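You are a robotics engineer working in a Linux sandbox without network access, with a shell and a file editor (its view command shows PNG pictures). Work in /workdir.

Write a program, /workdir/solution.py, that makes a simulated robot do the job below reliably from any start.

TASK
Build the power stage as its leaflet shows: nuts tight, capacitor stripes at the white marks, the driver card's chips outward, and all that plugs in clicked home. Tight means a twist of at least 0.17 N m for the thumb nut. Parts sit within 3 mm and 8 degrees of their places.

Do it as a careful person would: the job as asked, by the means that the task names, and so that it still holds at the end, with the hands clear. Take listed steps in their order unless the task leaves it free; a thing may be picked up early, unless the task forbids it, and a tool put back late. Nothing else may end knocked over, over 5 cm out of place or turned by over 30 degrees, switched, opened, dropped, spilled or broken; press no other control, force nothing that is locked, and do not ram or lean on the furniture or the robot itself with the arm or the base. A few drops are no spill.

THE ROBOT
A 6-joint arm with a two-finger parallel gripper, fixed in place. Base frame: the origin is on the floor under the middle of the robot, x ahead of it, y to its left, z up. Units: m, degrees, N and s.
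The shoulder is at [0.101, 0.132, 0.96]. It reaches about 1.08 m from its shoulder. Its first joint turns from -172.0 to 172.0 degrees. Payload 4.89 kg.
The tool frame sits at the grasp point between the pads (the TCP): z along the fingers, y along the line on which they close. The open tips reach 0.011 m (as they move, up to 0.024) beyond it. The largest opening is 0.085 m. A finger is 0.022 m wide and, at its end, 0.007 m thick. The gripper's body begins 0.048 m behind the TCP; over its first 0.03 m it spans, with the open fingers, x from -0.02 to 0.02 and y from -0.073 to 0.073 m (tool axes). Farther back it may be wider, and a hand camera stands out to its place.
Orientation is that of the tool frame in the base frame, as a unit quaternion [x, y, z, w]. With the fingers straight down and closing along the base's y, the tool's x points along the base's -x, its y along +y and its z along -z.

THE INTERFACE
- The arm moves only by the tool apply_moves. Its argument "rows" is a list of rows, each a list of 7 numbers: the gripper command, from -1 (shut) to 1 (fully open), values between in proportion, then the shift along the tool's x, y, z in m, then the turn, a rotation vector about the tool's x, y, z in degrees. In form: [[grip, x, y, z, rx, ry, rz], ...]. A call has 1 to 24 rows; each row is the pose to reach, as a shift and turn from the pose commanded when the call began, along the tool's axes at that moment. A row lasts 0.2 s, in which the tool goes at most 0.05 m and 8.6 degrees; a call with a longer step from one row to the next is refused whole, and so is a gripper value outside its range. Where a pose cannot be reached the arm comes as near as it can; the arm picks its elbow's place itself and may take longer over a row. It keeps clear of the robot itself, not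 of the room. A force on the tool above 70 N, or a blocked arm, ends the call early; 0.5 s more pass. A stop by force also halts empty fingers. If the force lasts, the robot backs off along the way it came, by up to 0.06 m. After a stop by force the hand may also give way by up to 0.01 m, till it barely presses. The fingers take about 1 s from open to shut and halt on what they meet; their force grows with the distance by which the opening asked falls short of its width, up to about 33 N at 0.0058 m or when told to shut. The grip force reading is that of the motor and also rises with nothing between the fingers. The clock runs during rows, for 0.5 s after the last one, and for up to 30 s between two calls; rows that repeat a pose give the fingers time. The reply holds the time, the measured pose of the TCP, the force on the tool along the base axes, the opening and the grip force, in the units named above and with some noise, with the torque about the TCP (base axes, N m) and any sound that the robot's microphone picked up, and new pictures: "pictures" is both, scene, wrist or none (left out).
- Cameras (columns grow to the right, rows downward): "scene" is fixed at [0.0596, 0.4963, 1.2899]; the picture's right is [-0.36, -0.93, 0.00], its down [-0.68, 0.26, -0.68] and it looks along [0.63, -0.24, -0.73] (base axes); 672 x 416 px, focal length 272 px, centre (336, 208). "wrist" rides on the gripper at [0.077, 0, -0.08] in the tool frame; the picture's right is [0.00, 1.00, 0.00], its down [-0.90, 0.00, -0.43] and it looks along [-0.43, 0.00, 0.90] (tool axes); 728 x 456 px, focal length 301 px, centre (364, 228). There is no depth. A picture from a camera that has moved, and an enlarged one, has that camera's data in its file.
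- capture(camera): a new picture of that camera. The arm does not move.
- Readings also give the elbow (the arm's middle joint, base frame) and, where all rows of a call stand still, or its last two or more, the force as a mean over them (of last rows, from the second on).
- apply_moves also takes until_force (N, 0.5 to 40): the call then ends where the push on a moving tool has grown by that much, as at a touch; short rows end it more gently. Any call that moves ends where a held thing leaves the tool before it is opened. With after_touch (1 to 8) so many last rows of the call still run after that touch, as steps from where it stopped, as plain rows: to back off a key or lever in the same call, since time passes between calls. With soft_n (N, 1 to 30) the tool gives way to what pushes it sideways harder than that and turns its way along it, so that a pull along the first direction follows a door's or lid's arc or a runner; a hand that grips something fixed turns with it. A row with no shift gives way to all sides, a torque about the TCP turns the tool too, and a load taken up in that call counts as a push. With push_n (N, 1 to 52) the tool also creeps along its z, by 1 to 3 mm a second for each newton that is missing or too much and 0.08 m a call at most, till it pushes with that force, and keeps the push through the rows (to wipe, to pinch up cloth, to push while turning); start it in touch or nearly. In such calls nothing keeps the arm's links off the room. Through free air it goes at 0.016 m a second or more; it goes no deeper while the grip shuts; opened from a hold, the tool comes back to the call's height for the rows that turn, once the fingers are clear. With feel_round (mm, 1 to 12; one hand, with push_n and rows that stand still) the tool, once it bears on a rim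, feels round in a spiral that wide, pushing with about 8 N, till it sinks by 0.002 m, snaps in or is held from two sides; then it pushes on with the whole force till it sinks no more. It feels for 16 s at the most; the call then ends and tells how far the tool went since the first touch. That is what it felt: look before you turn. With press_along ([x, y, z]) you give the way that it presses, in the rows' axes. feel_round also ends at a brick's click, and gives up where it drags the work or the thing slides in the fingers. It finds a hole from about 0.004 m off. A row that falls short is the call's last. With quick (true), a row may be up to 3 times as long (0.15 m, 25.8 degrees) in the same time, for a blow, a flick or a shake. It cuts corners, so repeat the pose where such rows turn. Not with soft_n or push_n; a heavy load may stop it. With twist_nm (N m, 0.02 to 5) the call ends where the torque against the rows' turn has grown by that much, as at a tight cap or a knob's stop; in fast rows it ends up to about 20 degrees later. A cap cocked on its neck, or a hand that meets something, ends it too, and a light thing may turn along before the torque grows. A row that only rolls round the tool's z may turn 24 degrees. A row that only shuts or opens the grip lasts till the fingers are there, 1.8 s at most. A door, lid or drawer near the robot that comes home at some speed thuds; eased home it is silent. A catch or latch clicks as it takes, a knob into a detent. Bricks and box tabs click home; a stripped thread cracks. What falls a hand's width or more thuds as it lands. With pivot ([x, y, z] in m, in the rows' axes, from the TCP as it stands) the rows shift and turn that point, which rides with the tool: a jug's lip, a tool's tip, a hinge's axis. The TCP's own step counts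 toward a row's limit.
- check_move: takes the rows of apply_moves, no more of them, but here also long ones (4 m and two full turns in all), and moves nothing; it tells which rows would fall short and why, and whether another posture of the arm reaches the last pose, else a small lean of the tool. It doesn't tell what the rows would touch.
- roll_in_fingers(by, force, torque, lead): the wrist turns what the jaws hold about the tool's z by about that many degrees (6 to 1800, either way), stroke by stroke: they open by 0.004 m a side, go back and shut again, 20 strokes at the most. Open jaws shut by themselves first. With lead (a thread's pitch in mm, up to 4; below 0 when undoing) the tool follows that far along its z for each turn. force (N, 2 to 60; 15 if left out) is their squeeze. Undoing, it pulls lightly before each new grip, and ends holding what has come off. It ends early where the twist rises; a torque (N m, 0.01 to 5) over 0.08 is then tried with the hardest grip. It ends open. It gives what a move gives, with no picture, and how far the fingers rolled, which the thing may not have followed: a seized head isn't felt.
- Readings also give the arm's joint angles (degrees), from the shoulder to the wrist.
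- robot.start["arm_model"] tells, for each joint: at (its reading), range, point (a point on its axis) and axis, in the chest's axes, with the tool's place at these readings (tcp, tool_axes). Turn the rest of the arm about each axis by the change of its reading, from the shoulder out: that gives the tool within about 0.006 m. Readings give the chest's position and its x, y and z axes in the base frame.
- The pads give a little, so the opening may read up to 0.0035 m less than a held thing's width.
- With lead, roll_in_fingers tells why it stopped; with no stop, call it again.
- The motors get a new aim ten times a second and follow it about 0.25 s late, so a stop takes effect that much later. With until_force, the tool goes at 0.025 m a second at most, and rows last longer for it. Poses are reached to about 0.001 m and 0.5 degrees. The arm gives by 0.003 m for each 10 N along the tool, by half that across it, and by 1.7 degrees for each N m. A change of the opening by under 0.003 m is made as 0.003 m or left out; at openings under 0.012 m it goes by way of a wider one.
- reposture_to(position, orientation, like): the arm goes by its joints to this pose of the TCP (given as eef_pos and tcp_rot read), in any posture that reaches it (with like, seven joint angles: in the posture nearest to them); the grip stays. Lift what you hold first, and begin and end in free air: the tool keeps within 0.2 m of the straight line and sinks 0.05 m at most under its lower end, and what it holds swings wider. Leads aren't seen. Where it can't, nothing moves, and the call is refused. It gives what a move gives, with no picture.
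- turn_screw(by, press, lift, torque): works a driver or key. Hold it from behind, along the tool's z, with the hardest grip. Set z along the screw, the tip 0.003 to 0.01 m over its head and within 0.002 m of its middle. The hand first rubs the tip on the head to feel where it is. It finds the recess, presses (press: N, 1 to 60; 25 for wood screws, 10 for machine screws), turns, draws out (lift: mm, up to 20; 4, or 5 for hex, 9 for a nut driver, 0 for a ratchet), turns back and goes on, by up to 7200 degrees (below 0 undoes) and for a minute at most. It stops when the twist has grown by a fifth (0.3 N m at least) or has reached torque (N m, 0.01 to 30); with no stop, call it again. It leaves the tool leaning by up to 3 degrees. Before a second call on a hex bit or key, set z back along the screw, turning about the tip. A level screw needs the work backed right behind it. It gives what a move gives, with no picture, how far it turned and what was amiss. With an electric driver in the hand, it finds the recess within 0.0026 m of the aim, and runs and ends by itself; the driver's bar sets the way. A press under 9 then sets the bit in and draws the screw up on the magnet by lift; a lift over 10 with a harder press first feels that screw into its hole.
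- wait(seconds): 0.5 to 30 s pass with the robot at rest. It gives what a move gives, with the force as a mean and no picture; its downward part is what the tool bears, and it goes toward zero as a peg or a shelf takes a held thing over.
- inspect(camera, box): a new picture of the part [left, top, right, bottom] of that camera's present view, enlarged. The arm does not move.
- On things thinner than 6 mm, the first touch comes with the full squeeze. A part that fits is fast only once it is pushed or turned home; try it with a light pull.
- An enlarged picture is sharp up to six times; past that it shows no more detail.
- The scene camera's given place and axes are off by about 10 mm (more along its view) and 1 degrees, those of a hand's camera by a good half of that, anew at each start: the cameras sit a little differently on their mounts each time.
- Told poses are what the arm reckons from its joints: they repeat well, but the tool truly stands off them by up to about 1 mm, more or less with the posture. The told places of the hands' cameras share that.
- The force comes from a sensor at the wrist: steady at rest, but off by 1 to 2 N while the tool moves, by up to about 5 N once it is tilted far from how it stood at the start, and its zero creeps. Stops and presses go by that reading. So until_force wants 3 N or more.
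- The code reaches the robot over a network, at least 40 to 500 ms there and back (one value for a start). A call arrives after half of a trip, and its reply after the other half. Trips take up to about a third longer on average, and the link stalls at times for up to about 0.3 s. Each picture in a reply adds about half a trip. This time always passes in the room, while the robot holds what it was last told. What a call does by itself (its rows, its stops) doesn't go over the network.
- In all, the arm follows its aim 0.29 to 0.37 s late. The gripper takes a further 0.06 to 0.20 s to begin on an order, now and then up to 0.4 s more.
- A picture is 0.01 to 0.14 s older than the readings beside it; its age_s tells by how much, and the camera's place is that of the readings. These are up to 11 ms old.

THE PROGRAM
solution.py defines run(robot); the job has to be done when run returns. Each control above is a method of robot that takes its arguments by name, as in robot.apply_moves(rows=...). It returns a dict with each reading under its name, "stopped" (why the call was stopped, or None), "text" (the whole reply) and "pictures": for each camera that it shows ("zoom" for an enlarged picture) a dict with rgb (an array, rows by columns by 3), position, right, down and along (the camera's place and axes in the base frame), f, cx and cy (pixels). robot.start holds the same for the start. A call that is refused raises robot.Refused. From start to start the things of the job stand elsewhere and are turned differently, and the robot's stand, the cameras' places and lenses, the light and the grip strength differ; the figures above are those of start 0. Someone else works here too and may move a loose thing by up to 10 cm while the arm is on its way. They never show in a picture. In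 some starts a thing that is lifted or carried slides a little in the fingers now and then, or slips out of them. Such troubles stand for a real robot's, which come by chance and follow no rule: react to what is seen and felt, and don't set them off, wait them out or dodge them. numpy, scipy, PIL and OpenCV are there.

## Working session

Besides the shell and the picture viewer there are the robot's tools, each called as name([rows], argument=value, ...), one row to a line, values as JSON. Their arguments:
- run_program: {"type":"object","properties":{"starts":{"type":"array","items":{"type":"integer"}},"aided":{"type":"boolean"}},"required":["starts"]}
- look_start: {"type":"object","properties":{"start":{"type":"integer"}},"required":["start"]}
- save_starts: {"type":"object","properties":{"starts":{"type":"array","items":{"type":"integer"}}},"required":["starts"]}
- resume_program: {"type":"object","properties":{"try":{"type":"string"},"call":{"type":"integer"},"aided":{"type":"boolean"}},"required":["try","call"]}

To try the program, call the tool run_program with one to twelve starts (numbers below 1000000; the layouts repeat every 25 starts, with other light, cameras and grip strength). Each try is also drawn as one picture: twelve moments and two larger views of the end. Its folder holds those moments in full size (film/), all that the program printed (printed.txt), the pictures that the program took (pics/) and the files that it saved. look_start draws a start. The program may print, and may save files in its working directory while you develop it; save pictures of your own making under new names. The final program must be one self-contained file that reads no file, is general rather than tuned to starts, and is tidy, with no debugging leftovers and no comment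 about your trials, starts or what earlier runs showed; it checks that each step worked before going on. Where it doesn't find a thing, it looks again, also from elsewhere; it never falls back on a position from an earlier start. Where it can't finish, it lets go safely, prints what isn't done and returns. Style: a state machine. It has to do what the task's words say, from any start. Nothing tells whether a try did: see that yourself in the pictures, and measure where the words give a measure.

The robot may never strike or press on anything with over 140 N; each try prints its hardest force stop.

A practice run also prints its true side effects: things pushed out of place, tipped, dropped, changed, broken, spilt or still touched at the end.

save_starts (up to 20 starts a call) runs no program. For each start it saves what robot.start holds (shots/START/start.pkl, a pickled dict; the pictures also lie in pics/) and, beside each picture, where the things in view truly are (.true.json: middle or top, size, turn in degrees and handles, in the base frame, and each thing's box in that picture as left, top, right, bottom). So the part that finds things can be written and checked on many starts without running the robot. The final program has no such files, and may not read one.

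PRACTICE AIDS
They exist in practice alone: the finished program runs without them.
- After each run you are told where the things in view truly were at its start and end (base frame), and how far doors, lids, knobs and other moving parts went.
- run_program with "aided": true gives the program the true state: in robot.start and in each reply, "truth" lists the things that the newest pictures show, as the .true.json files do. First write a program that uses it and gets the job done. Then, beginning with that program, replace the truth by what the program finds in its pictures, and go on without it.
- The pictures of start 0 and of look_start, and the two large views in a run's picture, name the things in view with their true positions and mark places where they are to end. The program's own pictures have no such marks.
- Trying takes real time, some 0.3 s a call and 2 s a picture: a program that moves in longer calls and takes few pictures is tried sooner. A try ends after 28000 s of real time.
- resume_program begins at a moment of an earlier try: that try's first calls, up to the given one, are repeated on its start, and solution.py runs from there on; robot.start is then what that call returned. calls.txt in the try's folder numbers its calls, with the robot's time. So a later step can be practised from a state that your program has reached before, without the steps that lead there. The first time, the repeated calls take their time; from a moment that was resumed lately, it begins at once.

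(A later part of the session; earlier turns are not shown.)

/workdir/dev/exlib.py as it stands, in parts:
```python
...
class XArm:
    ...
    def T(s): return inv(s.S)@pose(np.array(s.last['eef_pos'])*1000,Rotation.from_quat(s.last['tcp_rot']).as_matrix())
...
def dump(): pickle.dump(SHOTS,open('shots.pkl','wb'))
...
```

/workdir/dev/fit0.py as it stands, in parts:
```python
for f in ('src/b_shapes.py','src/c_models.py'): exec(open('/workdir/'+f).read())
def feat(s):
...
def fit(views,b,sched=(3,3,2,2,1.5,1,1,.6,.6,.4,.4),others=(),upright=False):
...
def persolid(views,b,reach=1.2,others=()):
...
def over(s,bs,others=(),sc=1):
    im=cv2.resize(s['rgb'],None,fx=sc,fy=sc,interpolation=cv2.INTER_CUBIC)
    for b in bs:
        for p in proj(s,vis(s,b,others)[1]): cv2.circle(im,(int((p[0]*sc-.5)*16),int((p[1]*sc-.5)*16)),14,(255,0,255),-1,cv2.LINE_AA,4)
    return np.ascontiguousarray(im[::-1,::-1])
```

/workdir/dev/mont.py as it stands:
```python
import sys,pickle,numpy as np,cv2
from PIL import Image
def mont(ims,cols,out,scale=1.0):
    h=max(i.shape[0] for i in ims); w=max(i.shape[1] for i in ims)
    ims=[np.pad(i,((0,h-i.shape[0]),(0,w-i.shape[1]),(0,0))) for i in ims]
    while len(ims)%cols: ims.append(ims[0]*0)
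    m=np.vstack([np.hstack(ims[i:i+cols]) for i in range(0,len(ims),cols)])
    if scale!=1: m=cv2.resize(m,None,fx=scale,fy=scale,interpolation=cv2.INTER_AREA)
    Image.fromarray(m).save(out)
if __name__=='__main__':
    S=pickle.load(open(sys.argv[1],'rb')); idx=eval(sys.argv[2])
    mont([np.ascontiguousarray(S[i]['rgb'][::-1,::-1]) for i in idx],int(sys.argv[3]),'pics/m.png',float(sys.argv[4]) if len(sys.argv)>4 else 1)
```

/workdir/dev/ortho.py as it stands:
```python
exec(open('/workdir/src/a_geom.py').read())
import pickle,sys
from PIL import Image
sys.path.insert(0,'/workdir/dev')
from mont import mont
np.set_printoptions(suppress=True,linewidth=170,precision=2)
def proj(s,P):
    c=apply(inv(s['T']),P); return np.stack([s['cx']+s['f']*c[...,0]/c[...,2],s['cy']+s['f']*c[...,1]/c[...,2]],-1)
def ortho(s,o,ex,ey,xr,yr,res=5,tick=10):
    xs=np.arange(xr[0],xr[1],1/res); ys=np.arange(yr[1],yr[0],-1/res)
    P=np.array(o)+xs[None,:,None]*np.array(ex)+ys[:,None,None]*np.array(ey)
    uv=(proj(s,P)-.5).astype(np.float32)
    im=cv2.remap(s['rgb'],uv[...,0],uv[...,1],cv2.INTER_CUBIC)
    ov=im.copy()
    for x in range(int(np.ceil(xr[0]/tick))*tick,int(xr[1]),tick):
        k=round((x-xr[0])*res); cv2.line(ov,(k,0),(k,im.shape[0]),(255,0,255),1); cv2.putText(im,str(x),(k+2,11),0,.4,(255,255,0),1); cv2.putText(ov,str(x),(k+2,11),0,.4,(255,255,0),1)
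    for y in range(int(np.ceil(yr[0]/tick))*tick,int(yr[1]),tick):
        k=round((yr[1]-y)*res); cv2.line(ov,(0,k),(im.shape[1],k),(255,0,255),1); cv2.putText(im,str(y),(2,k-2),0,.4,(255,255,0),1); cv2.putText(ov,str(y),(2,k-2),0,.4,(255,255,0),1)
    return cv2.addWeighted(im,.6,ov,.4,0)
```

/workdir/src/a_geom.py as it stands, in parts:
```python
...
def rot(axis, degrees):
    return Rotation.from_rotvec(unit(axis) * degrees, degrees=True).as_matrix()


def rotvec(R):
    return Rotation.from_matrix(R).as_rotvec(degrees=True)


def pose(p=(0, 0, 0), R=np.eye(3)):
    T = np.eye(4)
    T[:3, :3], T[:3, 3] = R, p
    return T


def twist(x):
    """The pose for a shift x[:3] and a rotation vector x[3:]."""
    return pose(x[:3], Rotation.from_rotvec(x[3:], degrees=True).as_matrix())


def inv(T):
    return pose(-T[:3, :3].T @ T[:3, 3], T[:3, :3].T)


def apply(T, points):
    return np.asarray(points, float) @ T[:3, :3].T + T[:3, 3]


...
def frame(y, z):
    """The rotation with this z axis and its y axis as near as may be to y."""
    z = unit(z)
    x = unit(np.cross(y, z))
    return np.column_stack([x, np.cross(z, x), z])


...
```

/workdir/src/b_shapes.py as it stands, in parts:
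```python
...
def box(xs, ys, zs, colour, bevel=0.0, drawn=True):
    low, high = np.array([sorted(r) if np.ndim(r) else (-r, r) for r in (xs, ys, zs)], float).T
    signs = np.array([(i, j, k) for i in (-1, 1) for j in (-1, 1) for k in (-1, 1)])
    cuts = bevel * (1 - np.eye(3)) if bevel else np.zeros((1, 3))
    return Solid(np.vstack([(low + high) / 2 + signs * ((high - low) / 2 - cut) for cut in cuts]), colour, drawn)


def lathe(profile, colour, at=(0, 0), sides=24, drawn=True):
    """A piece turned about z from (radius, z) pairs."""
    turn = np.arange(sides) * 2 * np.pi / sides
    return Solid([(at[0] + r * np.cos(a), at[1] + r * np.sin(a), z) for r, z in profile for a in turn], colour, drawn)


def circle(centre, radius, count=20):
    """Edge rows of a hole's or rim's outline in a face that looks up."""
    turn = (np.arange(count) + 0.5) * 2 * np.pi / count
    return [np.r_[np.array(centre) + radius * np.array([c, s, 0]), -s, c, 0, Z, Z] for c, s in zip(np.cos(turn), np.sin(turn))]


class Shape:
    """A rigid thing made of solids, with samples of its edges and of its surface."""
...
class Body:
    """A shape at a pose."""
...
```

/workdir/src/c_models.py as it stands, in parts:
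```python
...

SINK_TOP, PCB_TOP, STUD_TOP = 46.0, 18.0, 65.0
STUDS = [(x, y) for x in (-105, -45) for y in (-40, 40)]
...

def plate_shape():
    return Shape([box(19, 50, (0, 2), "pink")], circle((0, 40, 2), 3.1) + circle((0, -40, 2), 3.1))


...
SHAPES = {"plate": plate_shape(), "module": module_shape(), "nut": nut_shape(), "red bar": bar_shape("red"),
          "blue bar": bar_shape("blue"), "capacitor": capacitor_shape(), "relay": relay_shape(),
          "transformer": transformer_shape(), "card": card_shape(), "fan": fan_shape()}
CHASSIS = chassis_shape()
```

View /workdir/pics/m.png

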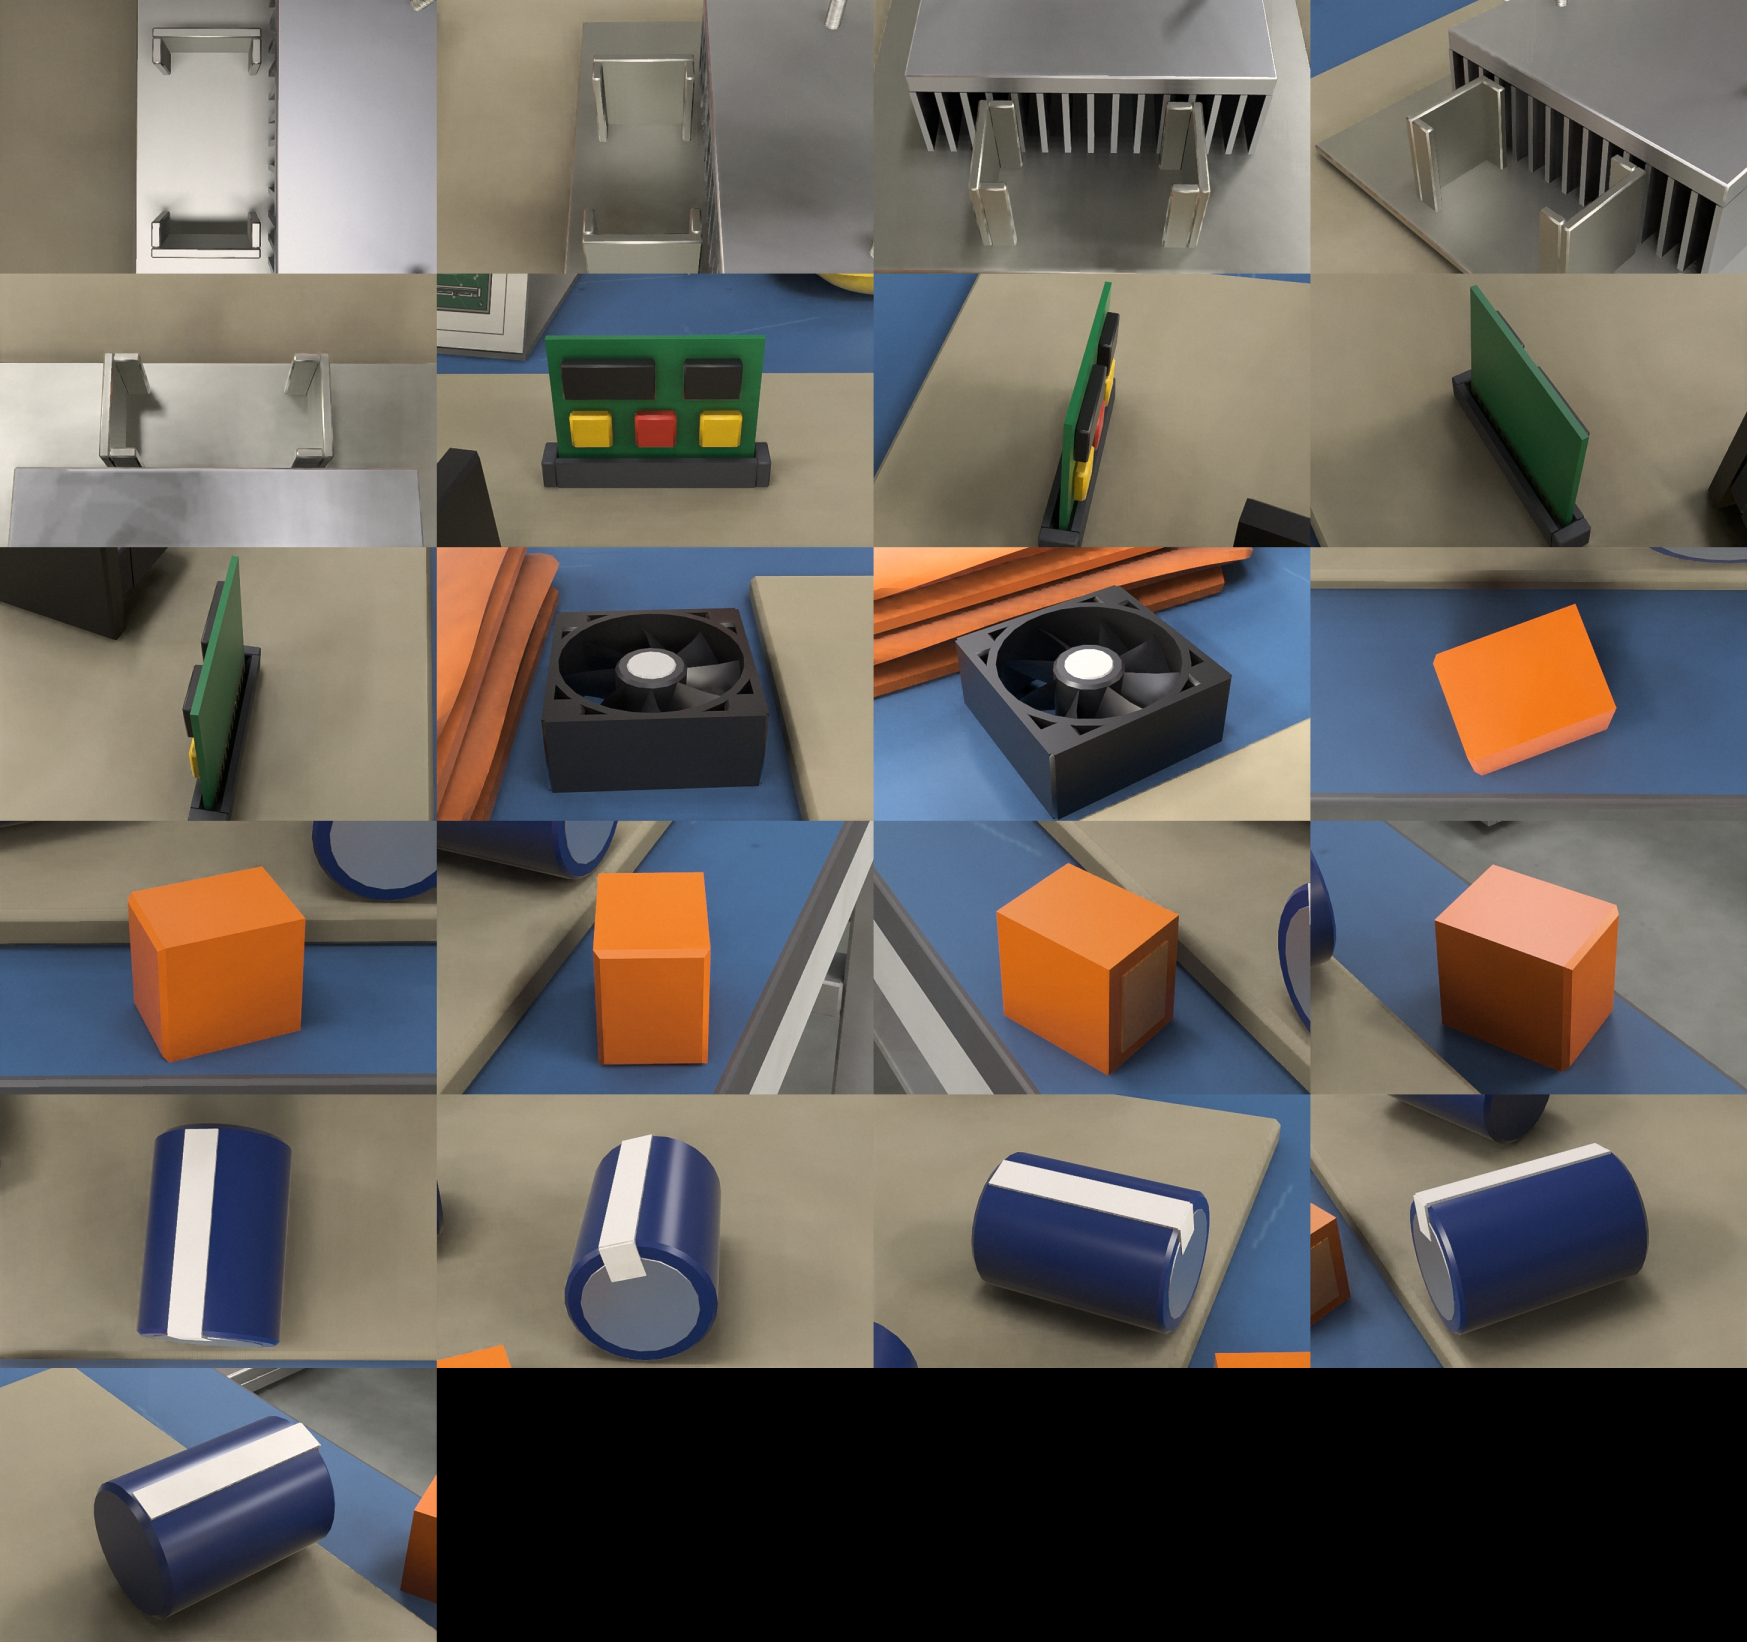

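```bash
cd /workdir; python3 - <<'EOF'
import re
s=open('src/c_models.py').read()
a=s.index('SINK_TOP, PCB_TOP'); b=s.index('def plate_shape')
s=s[:a]+'''SINK_TOP, PCB_TOP, STUD_TOP = 46.0, 18.3, 66.0
STUDS = [(x, y) for x in (-105, -45) for y in (-40, 40)]
RINGS = [(73, y) for y in (48, 0, -48)]


def socket(at, inner, walls, top, colour):
    (x, y), (a, b), (c, d), zs = at, inner, walls, (PCB_TOP, top)
    return [box((x + s * a, x + s * (a + c)), (y - b - d, y + b + d), zs, colour, 0.6) for s in (-1, 1)] + \\
           [box((x - a - 1, x + a + 1), (y + s * b, y + s * (b + d)), zs, colour, 0.6) for s in (-1, 1)]


def chassis_shape():
    solids = [box(191, 82, (0, 3), "metal"), box((-145, -5), 56, (3, SINK_TOP), "metal"),
              box((3, 186), 78, (16.3, PCB_TOP), "green")]
    solids += [lathe([(2.45, SINK_TOP), (2.45, STUD_TOP - 1.5), (1.5, STUD_TOP)], "metal", at, 12) for at in STUDS]
    for y, colour in ((12, "red"), (-12, "blue")):
        solids += [lathe([(7.8, PCB_TOP), (7.8, 74), (6.8, 75)], colour, (15, y), 6),
                   lathe([(2.4, 75), (2.4, 85), (1.2, 87)], "brass", (15, y), 12)]
    solids += [box((94, 102), (y - 7.5, y + 7.5), (PCB_TOP, PCB_TOP + 0.4), "white") for _, y in RINGS]
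    solids += socket((143, -10), (14.4, 11.4), (3.4, 3.4), 26.3, "white")
    solids += socket((143, -58), (30.5, 1.4), (4.4, 4.4), 28.3, "white")
    for s in (-1, 1):
        solids += [box((143 + s * 28.7, 143 + s * 31.5), (19.5, 72.5), (PCB_TOP, 25), "black", 0.6),
                   box((-181, -149), (s * 30.5, s * 33.5), (3, 38), "metal", 0.6)]
        for t in (-1, 1):
            solids += [box((143 + s * 14.3, 143 + s * 29), (46 + t * 23.7, 46 + t * 26.5), (PCB_TOP, 25), "black", 0.6),
                       box((-165 + t * 13, -165 + t * 16), (s * 23, s * 31), (3, 38), "metal", 0.6)]
    rims = [row for at in RINGS for radius in (18, 20.8) for row in circle((*at, 26), radius, 36)]
    return Shape(solids, rims, 3.0)


'''+s[b:]
open('src/c_models.py','w').write(s)
EOF
python3 - <<'EOF'
exec(open('dev/ortho.py').read());exec(open('dev/fit0.py').read())
S=pickle.load(open('runs/007_start12/cal.pkl','rb'))
b=Body(CHASSIS,np.eye(4)); print(fit(S[:28],b,(1.5,1,1,.6,.6))); print(b.T[:3,3],rotvec(b.T[:3,:3]))
persolid(S[:28],b,1.5)
for s in S: s['T']=inv(b.T)@s['T']
mont([ortho(S[8],[0,0,38],X,Y,(-190,-140),(-40,40),9,5),ortho(S[13],[0,0,28.3],X,Y,(105,185),(-70,-45),9,5).transpose(1,0,2).copy(),ortho(S[17],[0,0,26.3],X,Y,(120,165),(-30,10),9,5),ortho(S[22],[0,0,26],X,Y,(48,105),(-5,75),9,5)],4,'pics/m.png')
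EOF
```

```text
0.47666723
[-1.18 -0.28  0.25] [0.08 0.08 0.03]
 0 metal  [-189.42 190.02] [-81.74 81.72] [0.29 4.84] d [ 1.6 -1.   0.3 -0.3  0.3  1.8] 464/1821
 1 metal  [-144.62 -4.84] [-55.85 55.51] [3.72 45.84] d [ 0.4  0.2  0.2 -0.5  0.7 -0.2] 359/2101
 2 green  [2.35 186.17] [-77.79 77.83] [15.46 17.94] d [-0.7  0.2  0.2 -0.2 -0.8 -0.4] 811/2455
 3 metal  [-107.35 -102.71] [-42.84 -37.81] [46.22 66.26] d [ 0.1 -0.2 -0.4 -0.3  0.2  0.3] 48/111
 4 metal  [-107.11 -102.83] [37.32 42.28] [46.19 66.34] d [ 0.3 -0.3 -0.2 -0.2  0.2  0.3] 47/178
 5 metal  [-47.38 -42.48] [-42.46 -37.78] [46.36 66.19] d [ 0.1  0.1 -0.  -0.2  0.4  0.2] 55/202
 6 metal  [-47.26 -42.36] [37.48 42.30] [46.34 65.94] d [ 0.2  0.2 -0.1 -0.1  0.3 -0.1] 74/226
 7 red    [7.63 22.64] [5.42 18.57] [18.96 75.33] d [ 0.4 -0.2  0.2 -0.2  0.7  0.3] 349/877
 8 brass  [12.68 17.51] [9.58 14.28] [75.47 86.80] d [ 0.1  0.1 -0.  -0.1  0.5 -0.2] 90/232
 9 blue   [7.56 22.78] [-18.65 -5.60] [19.01 75.46] d [ 0.4 -0.   0.1 -0.4  0.7  0.5] 350/914
10 brass  [12.79 17.56] [-14.41 -9.94] [75.67 86.73] d [ 0.2  0.2 -0.  -0.3  0.7 -0.3] 86/244
11 white  [93.94 101.55] [40.39 55.45] [18.66 18.77] d [-0.1 -0.5 -0.1 -0.   0.4  0.1] 145/359
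12 white  [94.00 101.58] [-7.55 7.36] [18.69 18.75] d [ 0.  -0.4 -0.  -0.1  0.4  0.1] 150/386
13 white  [94.05 101.56] [-55.42 -40.78] [18.62 18.80] d [ 0.1 -0.4  0.1 -0.3  0.3  0.1] 141/351
14 white  [125.51 128.82] [-24.72 4.78] [17.94 26.36] d [ 0.3  0.2  0.1 -0.  -0.4  0.1] 183/382
15 white  [157.77 161.00] [-24.94 4.72] [17.96 26.63] d [ 0.4  0.2 -0.1 -0.1 -0.3  0.3] 132/299
16 white  [127.53 158.43] [-24.86 -21.42] [18.15 26.36] d [-0.1  0.  -0.1 -0.  -0.1  0.1] 174/348
17 white  [127.47 158.38] [1.42 4.78] [18.19 26.50] d [-0.1 -0.   0.  -0.  -0.1  0.2] 148/301
18 white  [108.14 112.76] [-63.81 -52.43] [18.06 28.31] d [ 0.   0.3 -0.  -0.2 -0.2  0. ] 66/153
19 white  [173.82 178.43] [-63.75 -52.32] [18.12 28.34] d [ 0.3  0.5  0.  -0.1 -0.2  0. ] 51/102
20 white  [111.36 174.55] [-64.03 -59.31] [18.35 26.86] d [-0.1  0.  -0.2  0.1  0.1 -1.4] 133/440
21 white  [111.66 174.44] [-56.76 -52.13] [18.15 28.59] d [ 0.2 -0.1 -0.2  0.1 -0.1  0.3] 151/428
22 black  [111.69 114.53] [19.53 72.37] [18.15 25.21] d [ 0.2  0.2  0.  -0.1 -0.1  0.2] 203/556
23 metal  [-180.69 -148.89] [-33.88 -30.99] [3.08 38.66] d [ 0.3  0.1 -0.4 -0.5  0.1  0.7] 39/134
24 black  [114.12 129.02] [19.50 22.45] [17.99 25.17] d [ 0.1  0.3 -0.   0.2 -0.3  0.2] 80/257
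25 metal  [-180.74 -177.65] [-31.23 -23.30] [3.05 38.11] d [ 0.3  0.4 -0.2 -0.3  0.   0.1] 21/97
26 black  [114.11 128.73] [69.92 72.55] [18.12 25.16] d [ 0.1  0.   0.2  0.  -0.2  0.2] 65/164
27 metal  [-151.48 -148.72] [-30.99 -22.82] [3.02 38.20] d [0.5 0.3 0.  0.2 0.  0.2] 26/78
28 black  [171.85 174.77] [19.70 72.69] [18.69 25.18] d [0.1 0.3 0.2 0.2 0.4 0.2] 172/400
29 metal  [-180.83 -148.90] [30.68 33.66] [3.10 37.51] d [ 0.2  0.1  0.2  0.2  0.1 -0.5] 35/142
30 black  [157.44 172.00] [19.43 22.24] [18.35 25.45] d [ 0.1 -0.  -0.1 -0.1  0.   0.4] 71/203
31 metal  [-180.90 -177.93] [22.95 31.02] [2.96 37.85] d [ 0.1  0.1 -0.1  0.  -0.  -0.1] 35/139
32 black  [157.37 171.92] [69.69 72.59] [18.58 25.26] d [ 0.1 -0.1 -0.   0.1  0.3  0.3] 52/165
33 metal  [-151.40 -148.99] [23.34 30.74] [3.02 37.99] d [ 0.6  0.   0.3 -0.3  0.  -0. ] 28/123
```

View /workdir/pics/m.png

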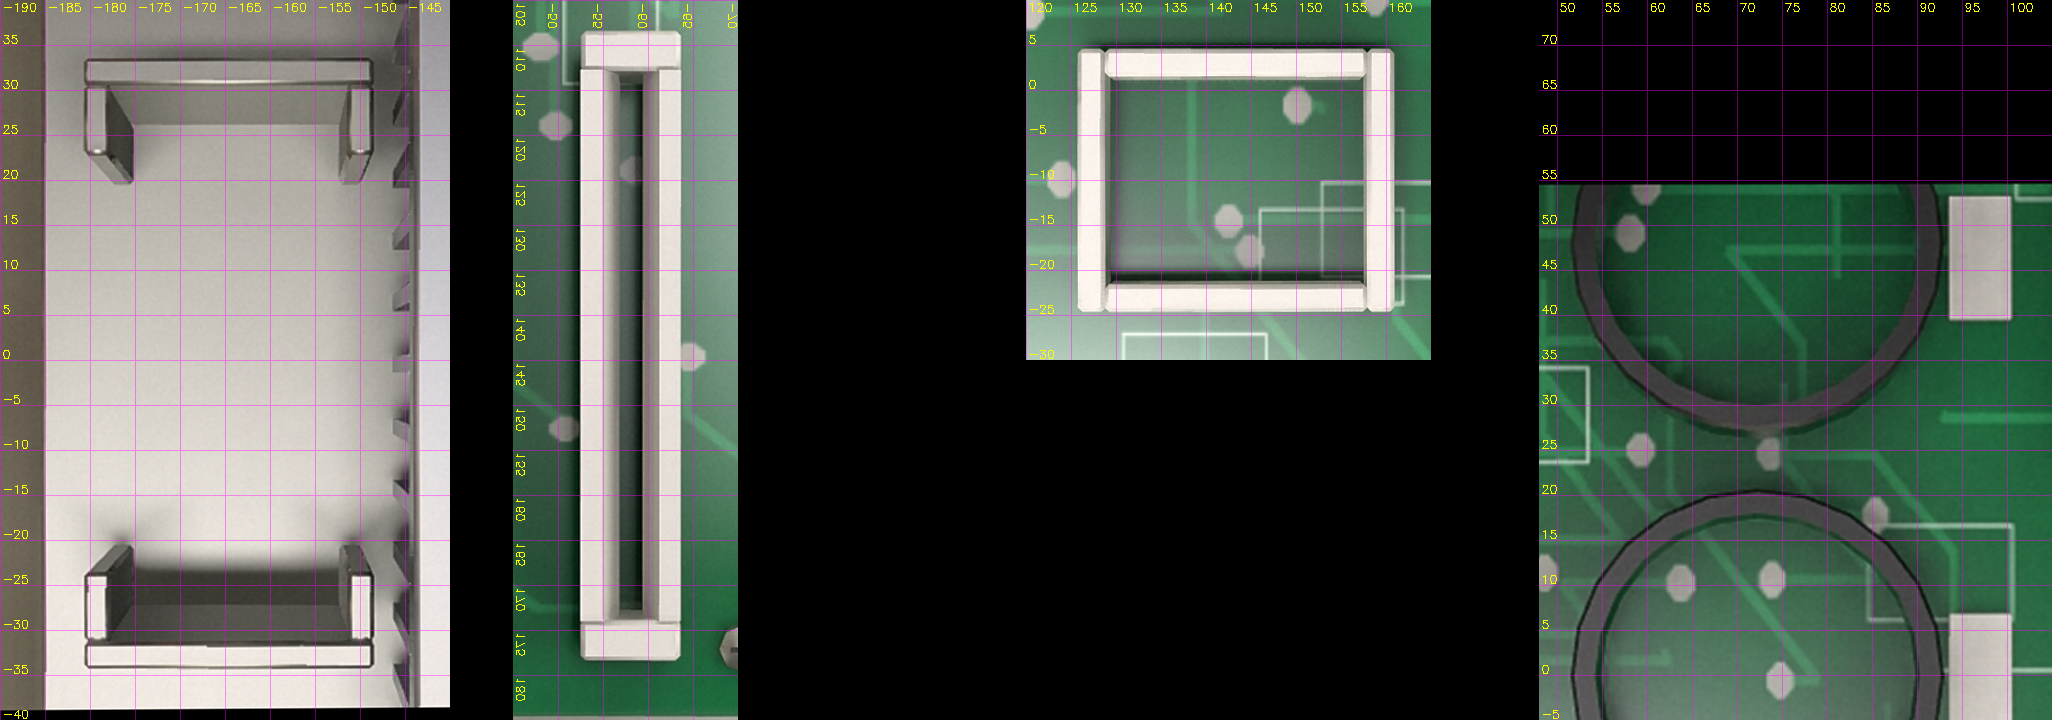

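```bash
cd /workdir; python3 - <<'EOF'
exec(open('dev/ortho.py').read())
S=pickle.load(open('runs/005_start1/shots.pkl','rb'))
R=rot(Z,-45)
for s in S: s['S']=pose(np.array([507,691,750.])+R@[270,-40,0],R)
pickle.dump(S,open('runs/005_start1/shots.pkl','wb'))
EOF
python3 dev/ba.py runs/005_start1/shots.pkl "list(range(2,11))+[14,15,16,27,28]" | tail -3
cat > dev/fitparts.py <<'EOF'
exec(open('dev/ortho.py').read());exec(open('dev/fit0.py').read())
import itertools
A=pickle.load(open('runs/005_start1/cal.pkl','rb'));B=pickle.load(open('runs/006_start6/cal.pkl','rb'));C=pickle.load(open('runs/007_start12/cal.pkl','rb'))
def tr(S,i): 
    t=[x for s in S if s['truth'] and len(s['truth'])>=16 for x in [s['truth']]][0][i]
    return apply(inv(S[0]['S']),np.array(t['centre'])*1000),t['yaw']+45
def up(n,c,yaw,R=np.eye(3)): return Body(SHAPES[n],pose(c,rot(Z,yaw)@R)@pose(-SHAPES[n].middle))
def best(n,views,c,Rs):
    bs=[up(n,c,0,R) for R in Rs]; sc=[fit(views,b,(4,4,3,2,2,1,1,.6)) for b in bs]; return bs[int(np.argmax(sc))]
ims=[]
def do(n,views,b,show=(0,1)):
    print('==',n,round(fit(views,b),2),b.centre,b.bottom,rotvec(b.T[:3,:3])); persolid(views,b,1.5); ims.extend(over(views[i],[b]) for i in show)
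do('module',B[17:20],up('module',*tr(B,1)),(2,))
do('nut',B[23:26],up('nut',*tr(B,7)),(1,))
do('plate',B[38:40],up('plate',*tr(B,2)),(1,))
do('bar',A[26:29],up('blue bar',*tr(A,10)),(1,))
do('cap',A[29:32],up('capacitor',*tr(A,12)),(2,))
do('cap',C[41:46],best('capacitor',C[41:46],tr(C,12)[0],[rot(Z,-4)@rot(X,90)@rot(Z,a) for a in (90,105)]),(2,))
do('tra',A[32:35],up('transformer',*tr(A,14)),(2,))
do('tra',B[33:36],best('transformer',B[33:36],tr(B,14)[0],[rot(Z,a)@rot(X,93) for a in (60,240,150)]),(0,1))
do('relay',B[29:33],best('relay',B[29:33],tr(B,15)[0],[rot(Z,a)@rot(X,90) for a in (3,183)]),(3,))
do('card',C[28:32],best('card',C[28:32],[310,61,26],[np.eye(3)]),(0,))
do('fan',C[34:36],best('fan',C[34:36],tr(C,4)[0],[rot(Z,a)@rot(Y,-90) for a in (0,10,-10,23,-23)]),(1,))
mont(ims,3,'pics/m.png',.8)
EOF
python3 dev/fitparts.py
```

```text
[-0.21   1.314  9.192 -0.159 -0.114 -0.073 -0.    -0.   ] 0.08944292779279579
[0.112 0.095 0.082 0.006 0.009 0.01 ]
[17.39427604 17.64121853 17.81270769 18.03723571 18.47065458]
== module 0.45 [-264.29 -110.6    20.06] 0.9829393619329387 [0.05 0.11 4.09]
 0 metal  [-16.61 17.20] [-47.09 47.35] [-1.11 3.72] d [ 0.4  0.2 -0.1  0.4 -1.1 -0.3] 116/264
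 1 white  [-16.74 15.97] [-30.90 31.04] [4.53 25.05] d [ 0.3 -1.   0.1  0.   0.5 -1. ] 140/320
 2 metal  [-8.07 7.58] [-18.63 -5.16] [26.06 27.25] d [-0.1 -0.4  0.4 -0.2  0.1 -0.8] 35/97
 3 brass  [-2.53 2.07] [-14.52 -9.48] [27.91 37.25] d [-0.1 -0.3 -0.1  0.1 -0.1 -0.8] 16/64
 4 metal  [-8.06 7.53] [5.43 18.75] [26.03 27.91] d [-0.1 -0.5  0.4 -0.2  0.  -0.1] 36/91
 5 brass  [-2.64 2.24] [9.66 14.30] [27.91 37.45] d [-0.2 -0.2  0.1 -0.1 -0.1 -0.5] 20/61
== nut 0.69 [ -69.22 -150.78   20.8 ] 0.0945509472854564 [-1.09 -0.77 -3.54]
 0 brass  [-5.55 5.23] [-4.93 5.75] [0.04 30.00] d [-0.6  0.2  0.1  0.7  0.   0. ] 67/92
 1 black  [-12.19 12.30] [-12.01 12.15] [30.02 40.92] d [-0.1  0.2  0.1  0.   0.  -0.1] 48/176
 2 brass  [-5.13 5.10] [-5.00 5.01] [40.90 41.22] d [-0.1  0.1  0.   0.  -0.   0. ] 29/76
== plate 0.93 [-344.52   39.57    9.07] 7.911513611595765 [ 0.09 -0.25  0.02]
 0 pink   [-19.02 19.04] [-50.02 50.07] [-0.08 2.02] d [-0.   0.  -0.   0.1 -0.1  0. ] 276/400
== bar 0.73 [ 114.99 -169.85   16.  ] 5.928920105272339 [ 0.13 -0.04 -0.08]
 0 copper [-70.79 70.95] [-6.91 6.97] [-0.13 2.95] d [ 0.2 -0.   0.1 -0.  -0.1 -0.1] 224/460
 1 blue   [-41.97 -17.86] [-7.30 6.71] [3.11 20.31] d [ 0.   0.1 -0.3 -0.3  0.1  0.3] 45/109
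 2 blue   [17.95 42.16] [-7.12 6.77] [2.85 20.27] d [-0.1  0.2 -0.1 -0.2 -0.2  0.3] 66/130
== cap 0.67 [ 316.05 -144.56   25.23] -0.07356767261696931 [ 0.15  0.1  34.11]
 0 navy   [-17.51 17.51] [-17.48 17.51] [0.30 49.93] d [-0.   0.   0.   0.   0.3 -0.1] 127/215
 1 metal  [-13.60 13.46] [-13.54 13.58] [49.90 50.16] d [-0.6  0.5 -0.5  0.6  0.  -0. ] 72/134
 2 white  [17.17 17.51] [-4.42 4.39] [1.61 49.14] d [ 0.2 -0.3 -0.4  0.4 -0.4  0.1] 47/94
 3 white  [8.20 17.37] [-3.87 4.30] [49.83 50.55] d [ 0.2  0.4  0.1  0.3 -0.2  0.1] 36/68
== cap 0.8 [ 313.04 -172.29   17.75] 0.07874968974781282 [ 57.22 -82.45  78.16]
 0 navy   [-17.58 17.64] [-17.38 17.37] [-0.03 49.91] d [-0.1  0.1  0.1 -0.1 -0.  -0.1] 236/468
 1 metal  [-13.29 13.89] [-13.56 13.50] [49.90 50.19] d [-0.3  0.9 -0.6  0.5 -0.  -0. ] 68/181
 2 white  [17.13 17.72] [-4.18 4.16] [1.75 49.50] d [ 0.1 -0.1 -0.2  0.2 -0.3  0.5] 221/423
 3 white  [8.41 17.28] [-4.10 4.16] [50.46 50.56] d [ 0.4  0.3 -0.1  0.2  0.5  0.1] 46/113
== tra 0.54 [265.42 -44.78  29.09] 0.6793909991859639 [ 0.45  0.48 12.16]
 0 black  [-28.13 27.70] [-22.69 22.83] [-0.24 6.76] d [-0.1 -0.3  0.3 -0.2 -0.2 -0.2] 99/294
 1 black  [-27.81 27.24] [-10.36 10.06] [7.28 55.67] d [ 0.2 -0.8 -0.4  0.1  0.3 -0.3] 99/237
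 2 yellow [-18.45 17.83] [-20.96 20.71] [16.91 46.75] d [ 0.6 -1.2  0.  -0.3  0.9 -0.2] 82/156
== tra 0.6 [264.4  -16.5   21.72] -0.09672754900399028 [83.86 48.35 45.81]
 0 black  [-27.89 27.89] [-23.04 23.04] [0.06 6.97] d [ 0.1 -0.1 -0.   0.   0.1 -0. ] 256/373
 1 black  [-27.51 27.77] [-9.91 10.16] [7.05 54.97] d [ 0.5 -0.2  0.1  0.2  0.  -1. ] 147/295
 2 yellow [-18.36 18.29] [-21.08 21.06] [16.67 46.32] d [ 0.6 -0.7 -0.1  0.1  0.7 -0.7] 64/140
== relay 0.93 [281.67 -96.56  10.95] -0.07087011905973206 [   3.56 -125.54 -125.69]
 0 orange [-14.05 14.03] [-10.94 10.94] [0.02 29.96] d [-0.1  0.   0.1 -0.1  0.  -0. ] 274/461
== card 0.37 [309.85  61.92  29.68] 4.908511882606675 [ 4.47 -4.02 -0.78]
 0 green  [-28.34 28.50] [-0.99 0.97] [0.80 46.07] d [-0.3  0.5 -0.2  0.2  0.8  0.1] 129/561
 1 black  [-23.92 -0.17] [-3.99 -0.96] [29.99 40.60] d [ 0.1 -0.2 -0.5 -0.2 -0.  -0.4] 12/92
 2 black  [8.02 23.50] [-3.46 -0.78] [30.29 40.95] d [ 0.   0.5  0.   0.   0.3 -0. ] 7/69
 3 yellow [-23.52 -12.43] [-3.80 -1.29] [13.00 23.23] d [-0.   0.1 -0.3 -0.5  0.  -0.8] 6/41
 4 red    [-5.80 5.06] [-3.88 -0.82] [13.03 24.03] d [-0.3 -0.4 -0.4 -0.   0.   0. ] 6/38
 5 yellow [11.83 23.42] [-3.48 -0.70] [13.02 24.10] d [-0.7 -0.1  0.   0.1  0.   0.1] 10/47
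== fan 0.81 [-470.63   40.37    3.28] -9.454246299713265 [  2.08 -89.77   2.  ]
 0 black  [-12.18 12.48] [-30.06 29.97] [-0.03 59.90] d [ 0.3 -0.  -0.1 -0.  -0.  -0.1] 258/387
 1 white  [12.40 12.56] [-6.17 6.09] [23.71 36.52] d [-0.  -0.1 -0.2  0.1 -0.3  0.5] 7/52
```

View /workdir/pics/m.png

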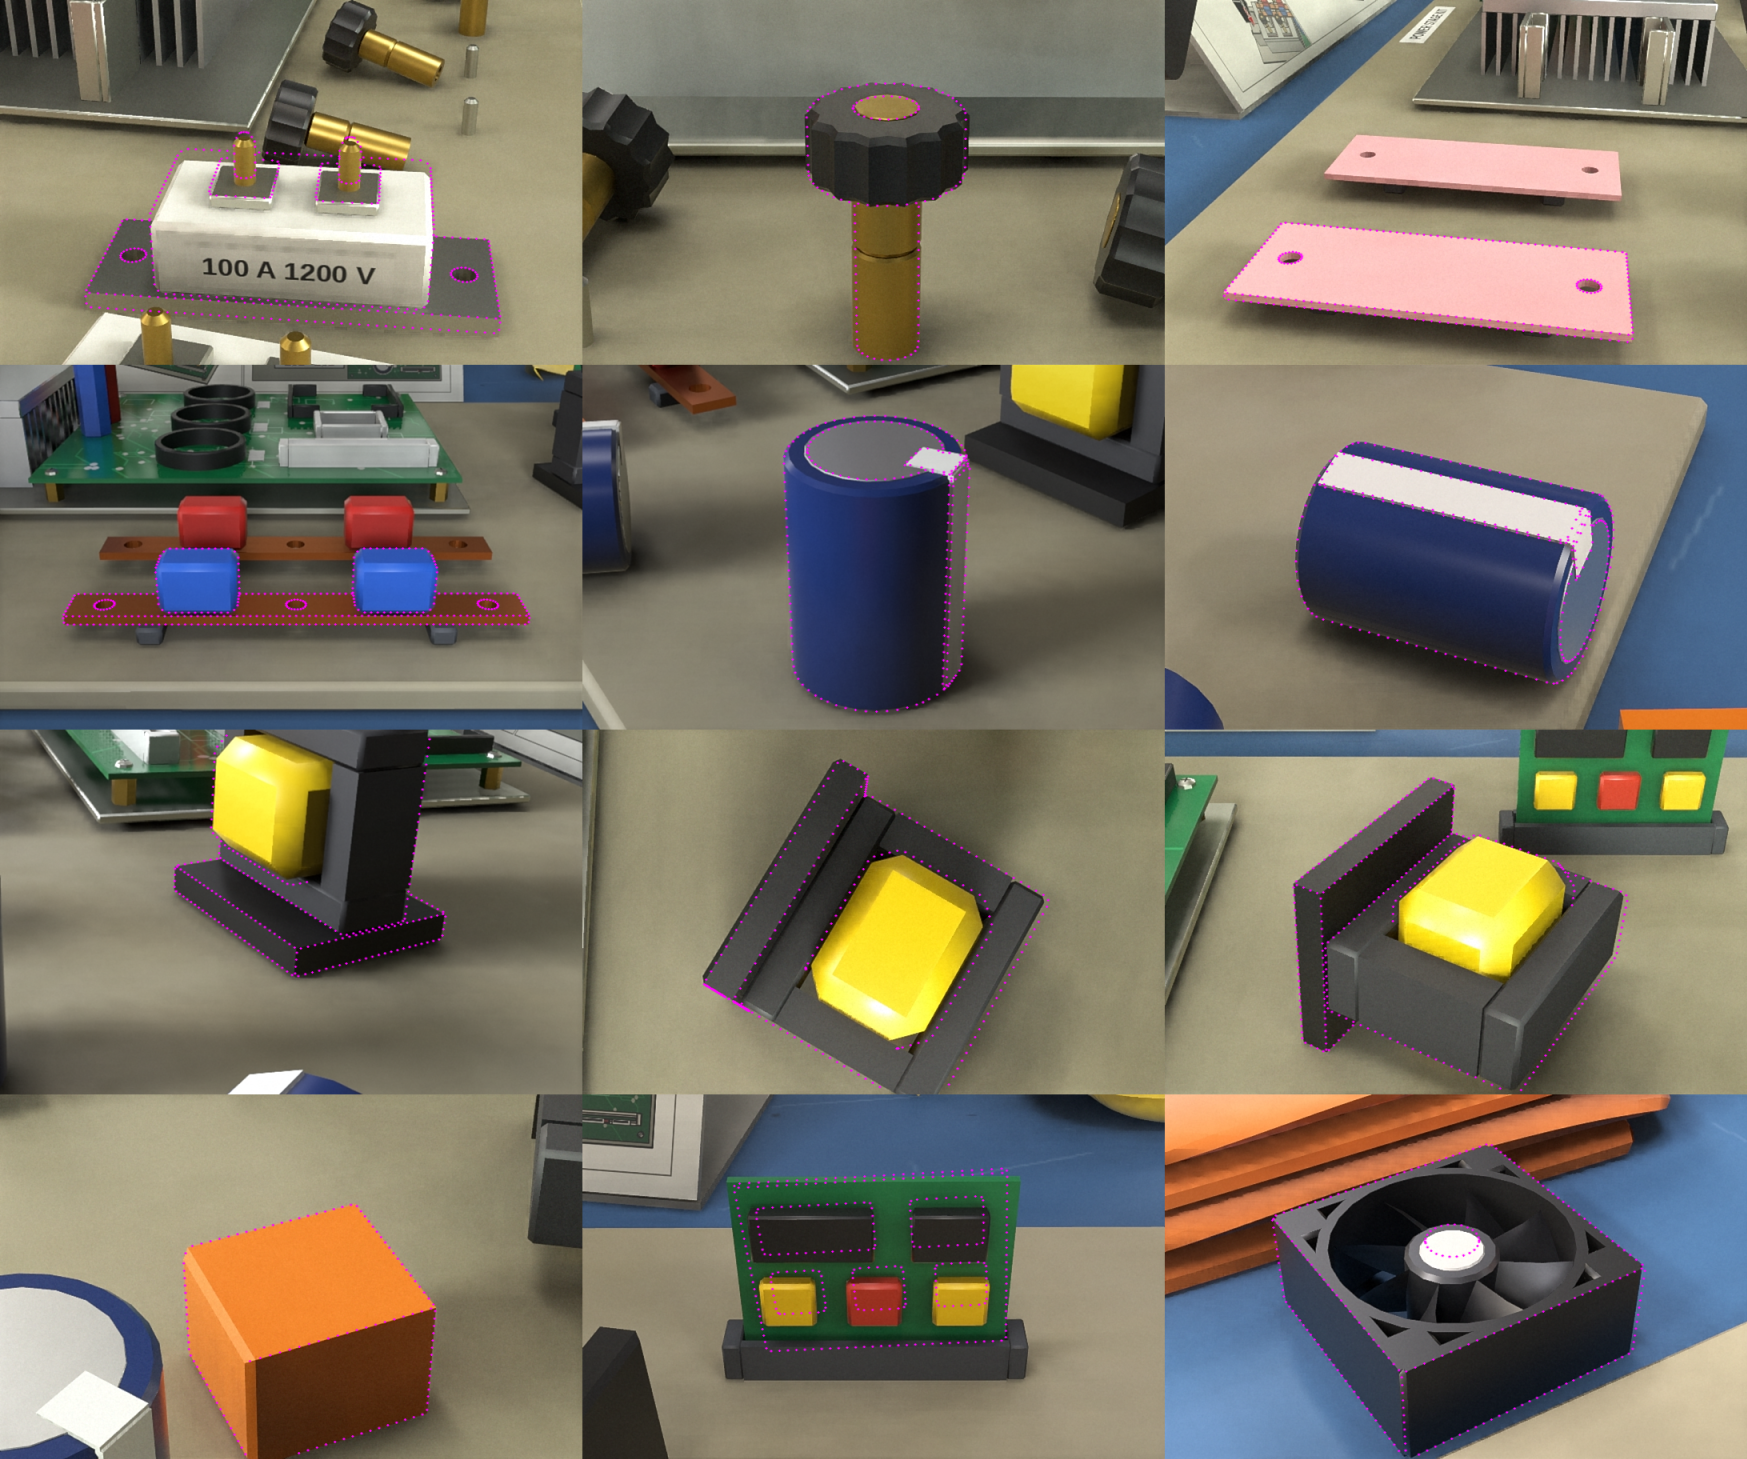

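```bash
cd /workdir; python3 - <<'EOF'
exec(open('dev/ortho.py').read());exec(open('dev/fit0.py').read())
B=pickle.load(open('runs/006_start6/cal.pkl','rb'));C=pickle.load(open('runs/007_start12/cal.pkl','rb'))
for s in C: s['T']=inv(twist([-1.18,-.28,.25,.08,.08,.03]))@s['T']
R=rot(Z,4.09); o=np.array([-264.29,-110.6,0])
ims=[ortho(B[19],o-R[:,0]*16,-R[:,1],Z,(-50,50),(-5,50),6,5),ortho(B[19],o,-R[:,1],Z,(-50,50),(-5,50),6,5),ortho(C[28],[310,61,0],X,Z,(-50,50),(0,55),6,5),ortho(C[28],[310,58,0],X,Z,(-50,50),(0,55),6,5),ortho(C[33],[0,-150,0],X,Z,(-140,10),(-5,30),4,10),ortho(C[32],[0,0,0],X,Y,(-140,10),(-180,-130),4,10)]
CAM=pose([77,0,-80],frame([-0.903,0,-0.4297],[-0.4297,0,0.903]))@twist([-1.946,-0.837,7.635,-0.646,0.35,0.007])
for i in (46,48,50):
    s=dict(C[i]); s['T']=CAM; ims.append(ortho(s,[11,0,0],Y,Z,(-10,90),(-50,30),6,5))
mont(ims,3,'pics/m.png')
EOF
```

```text
(no output)
```

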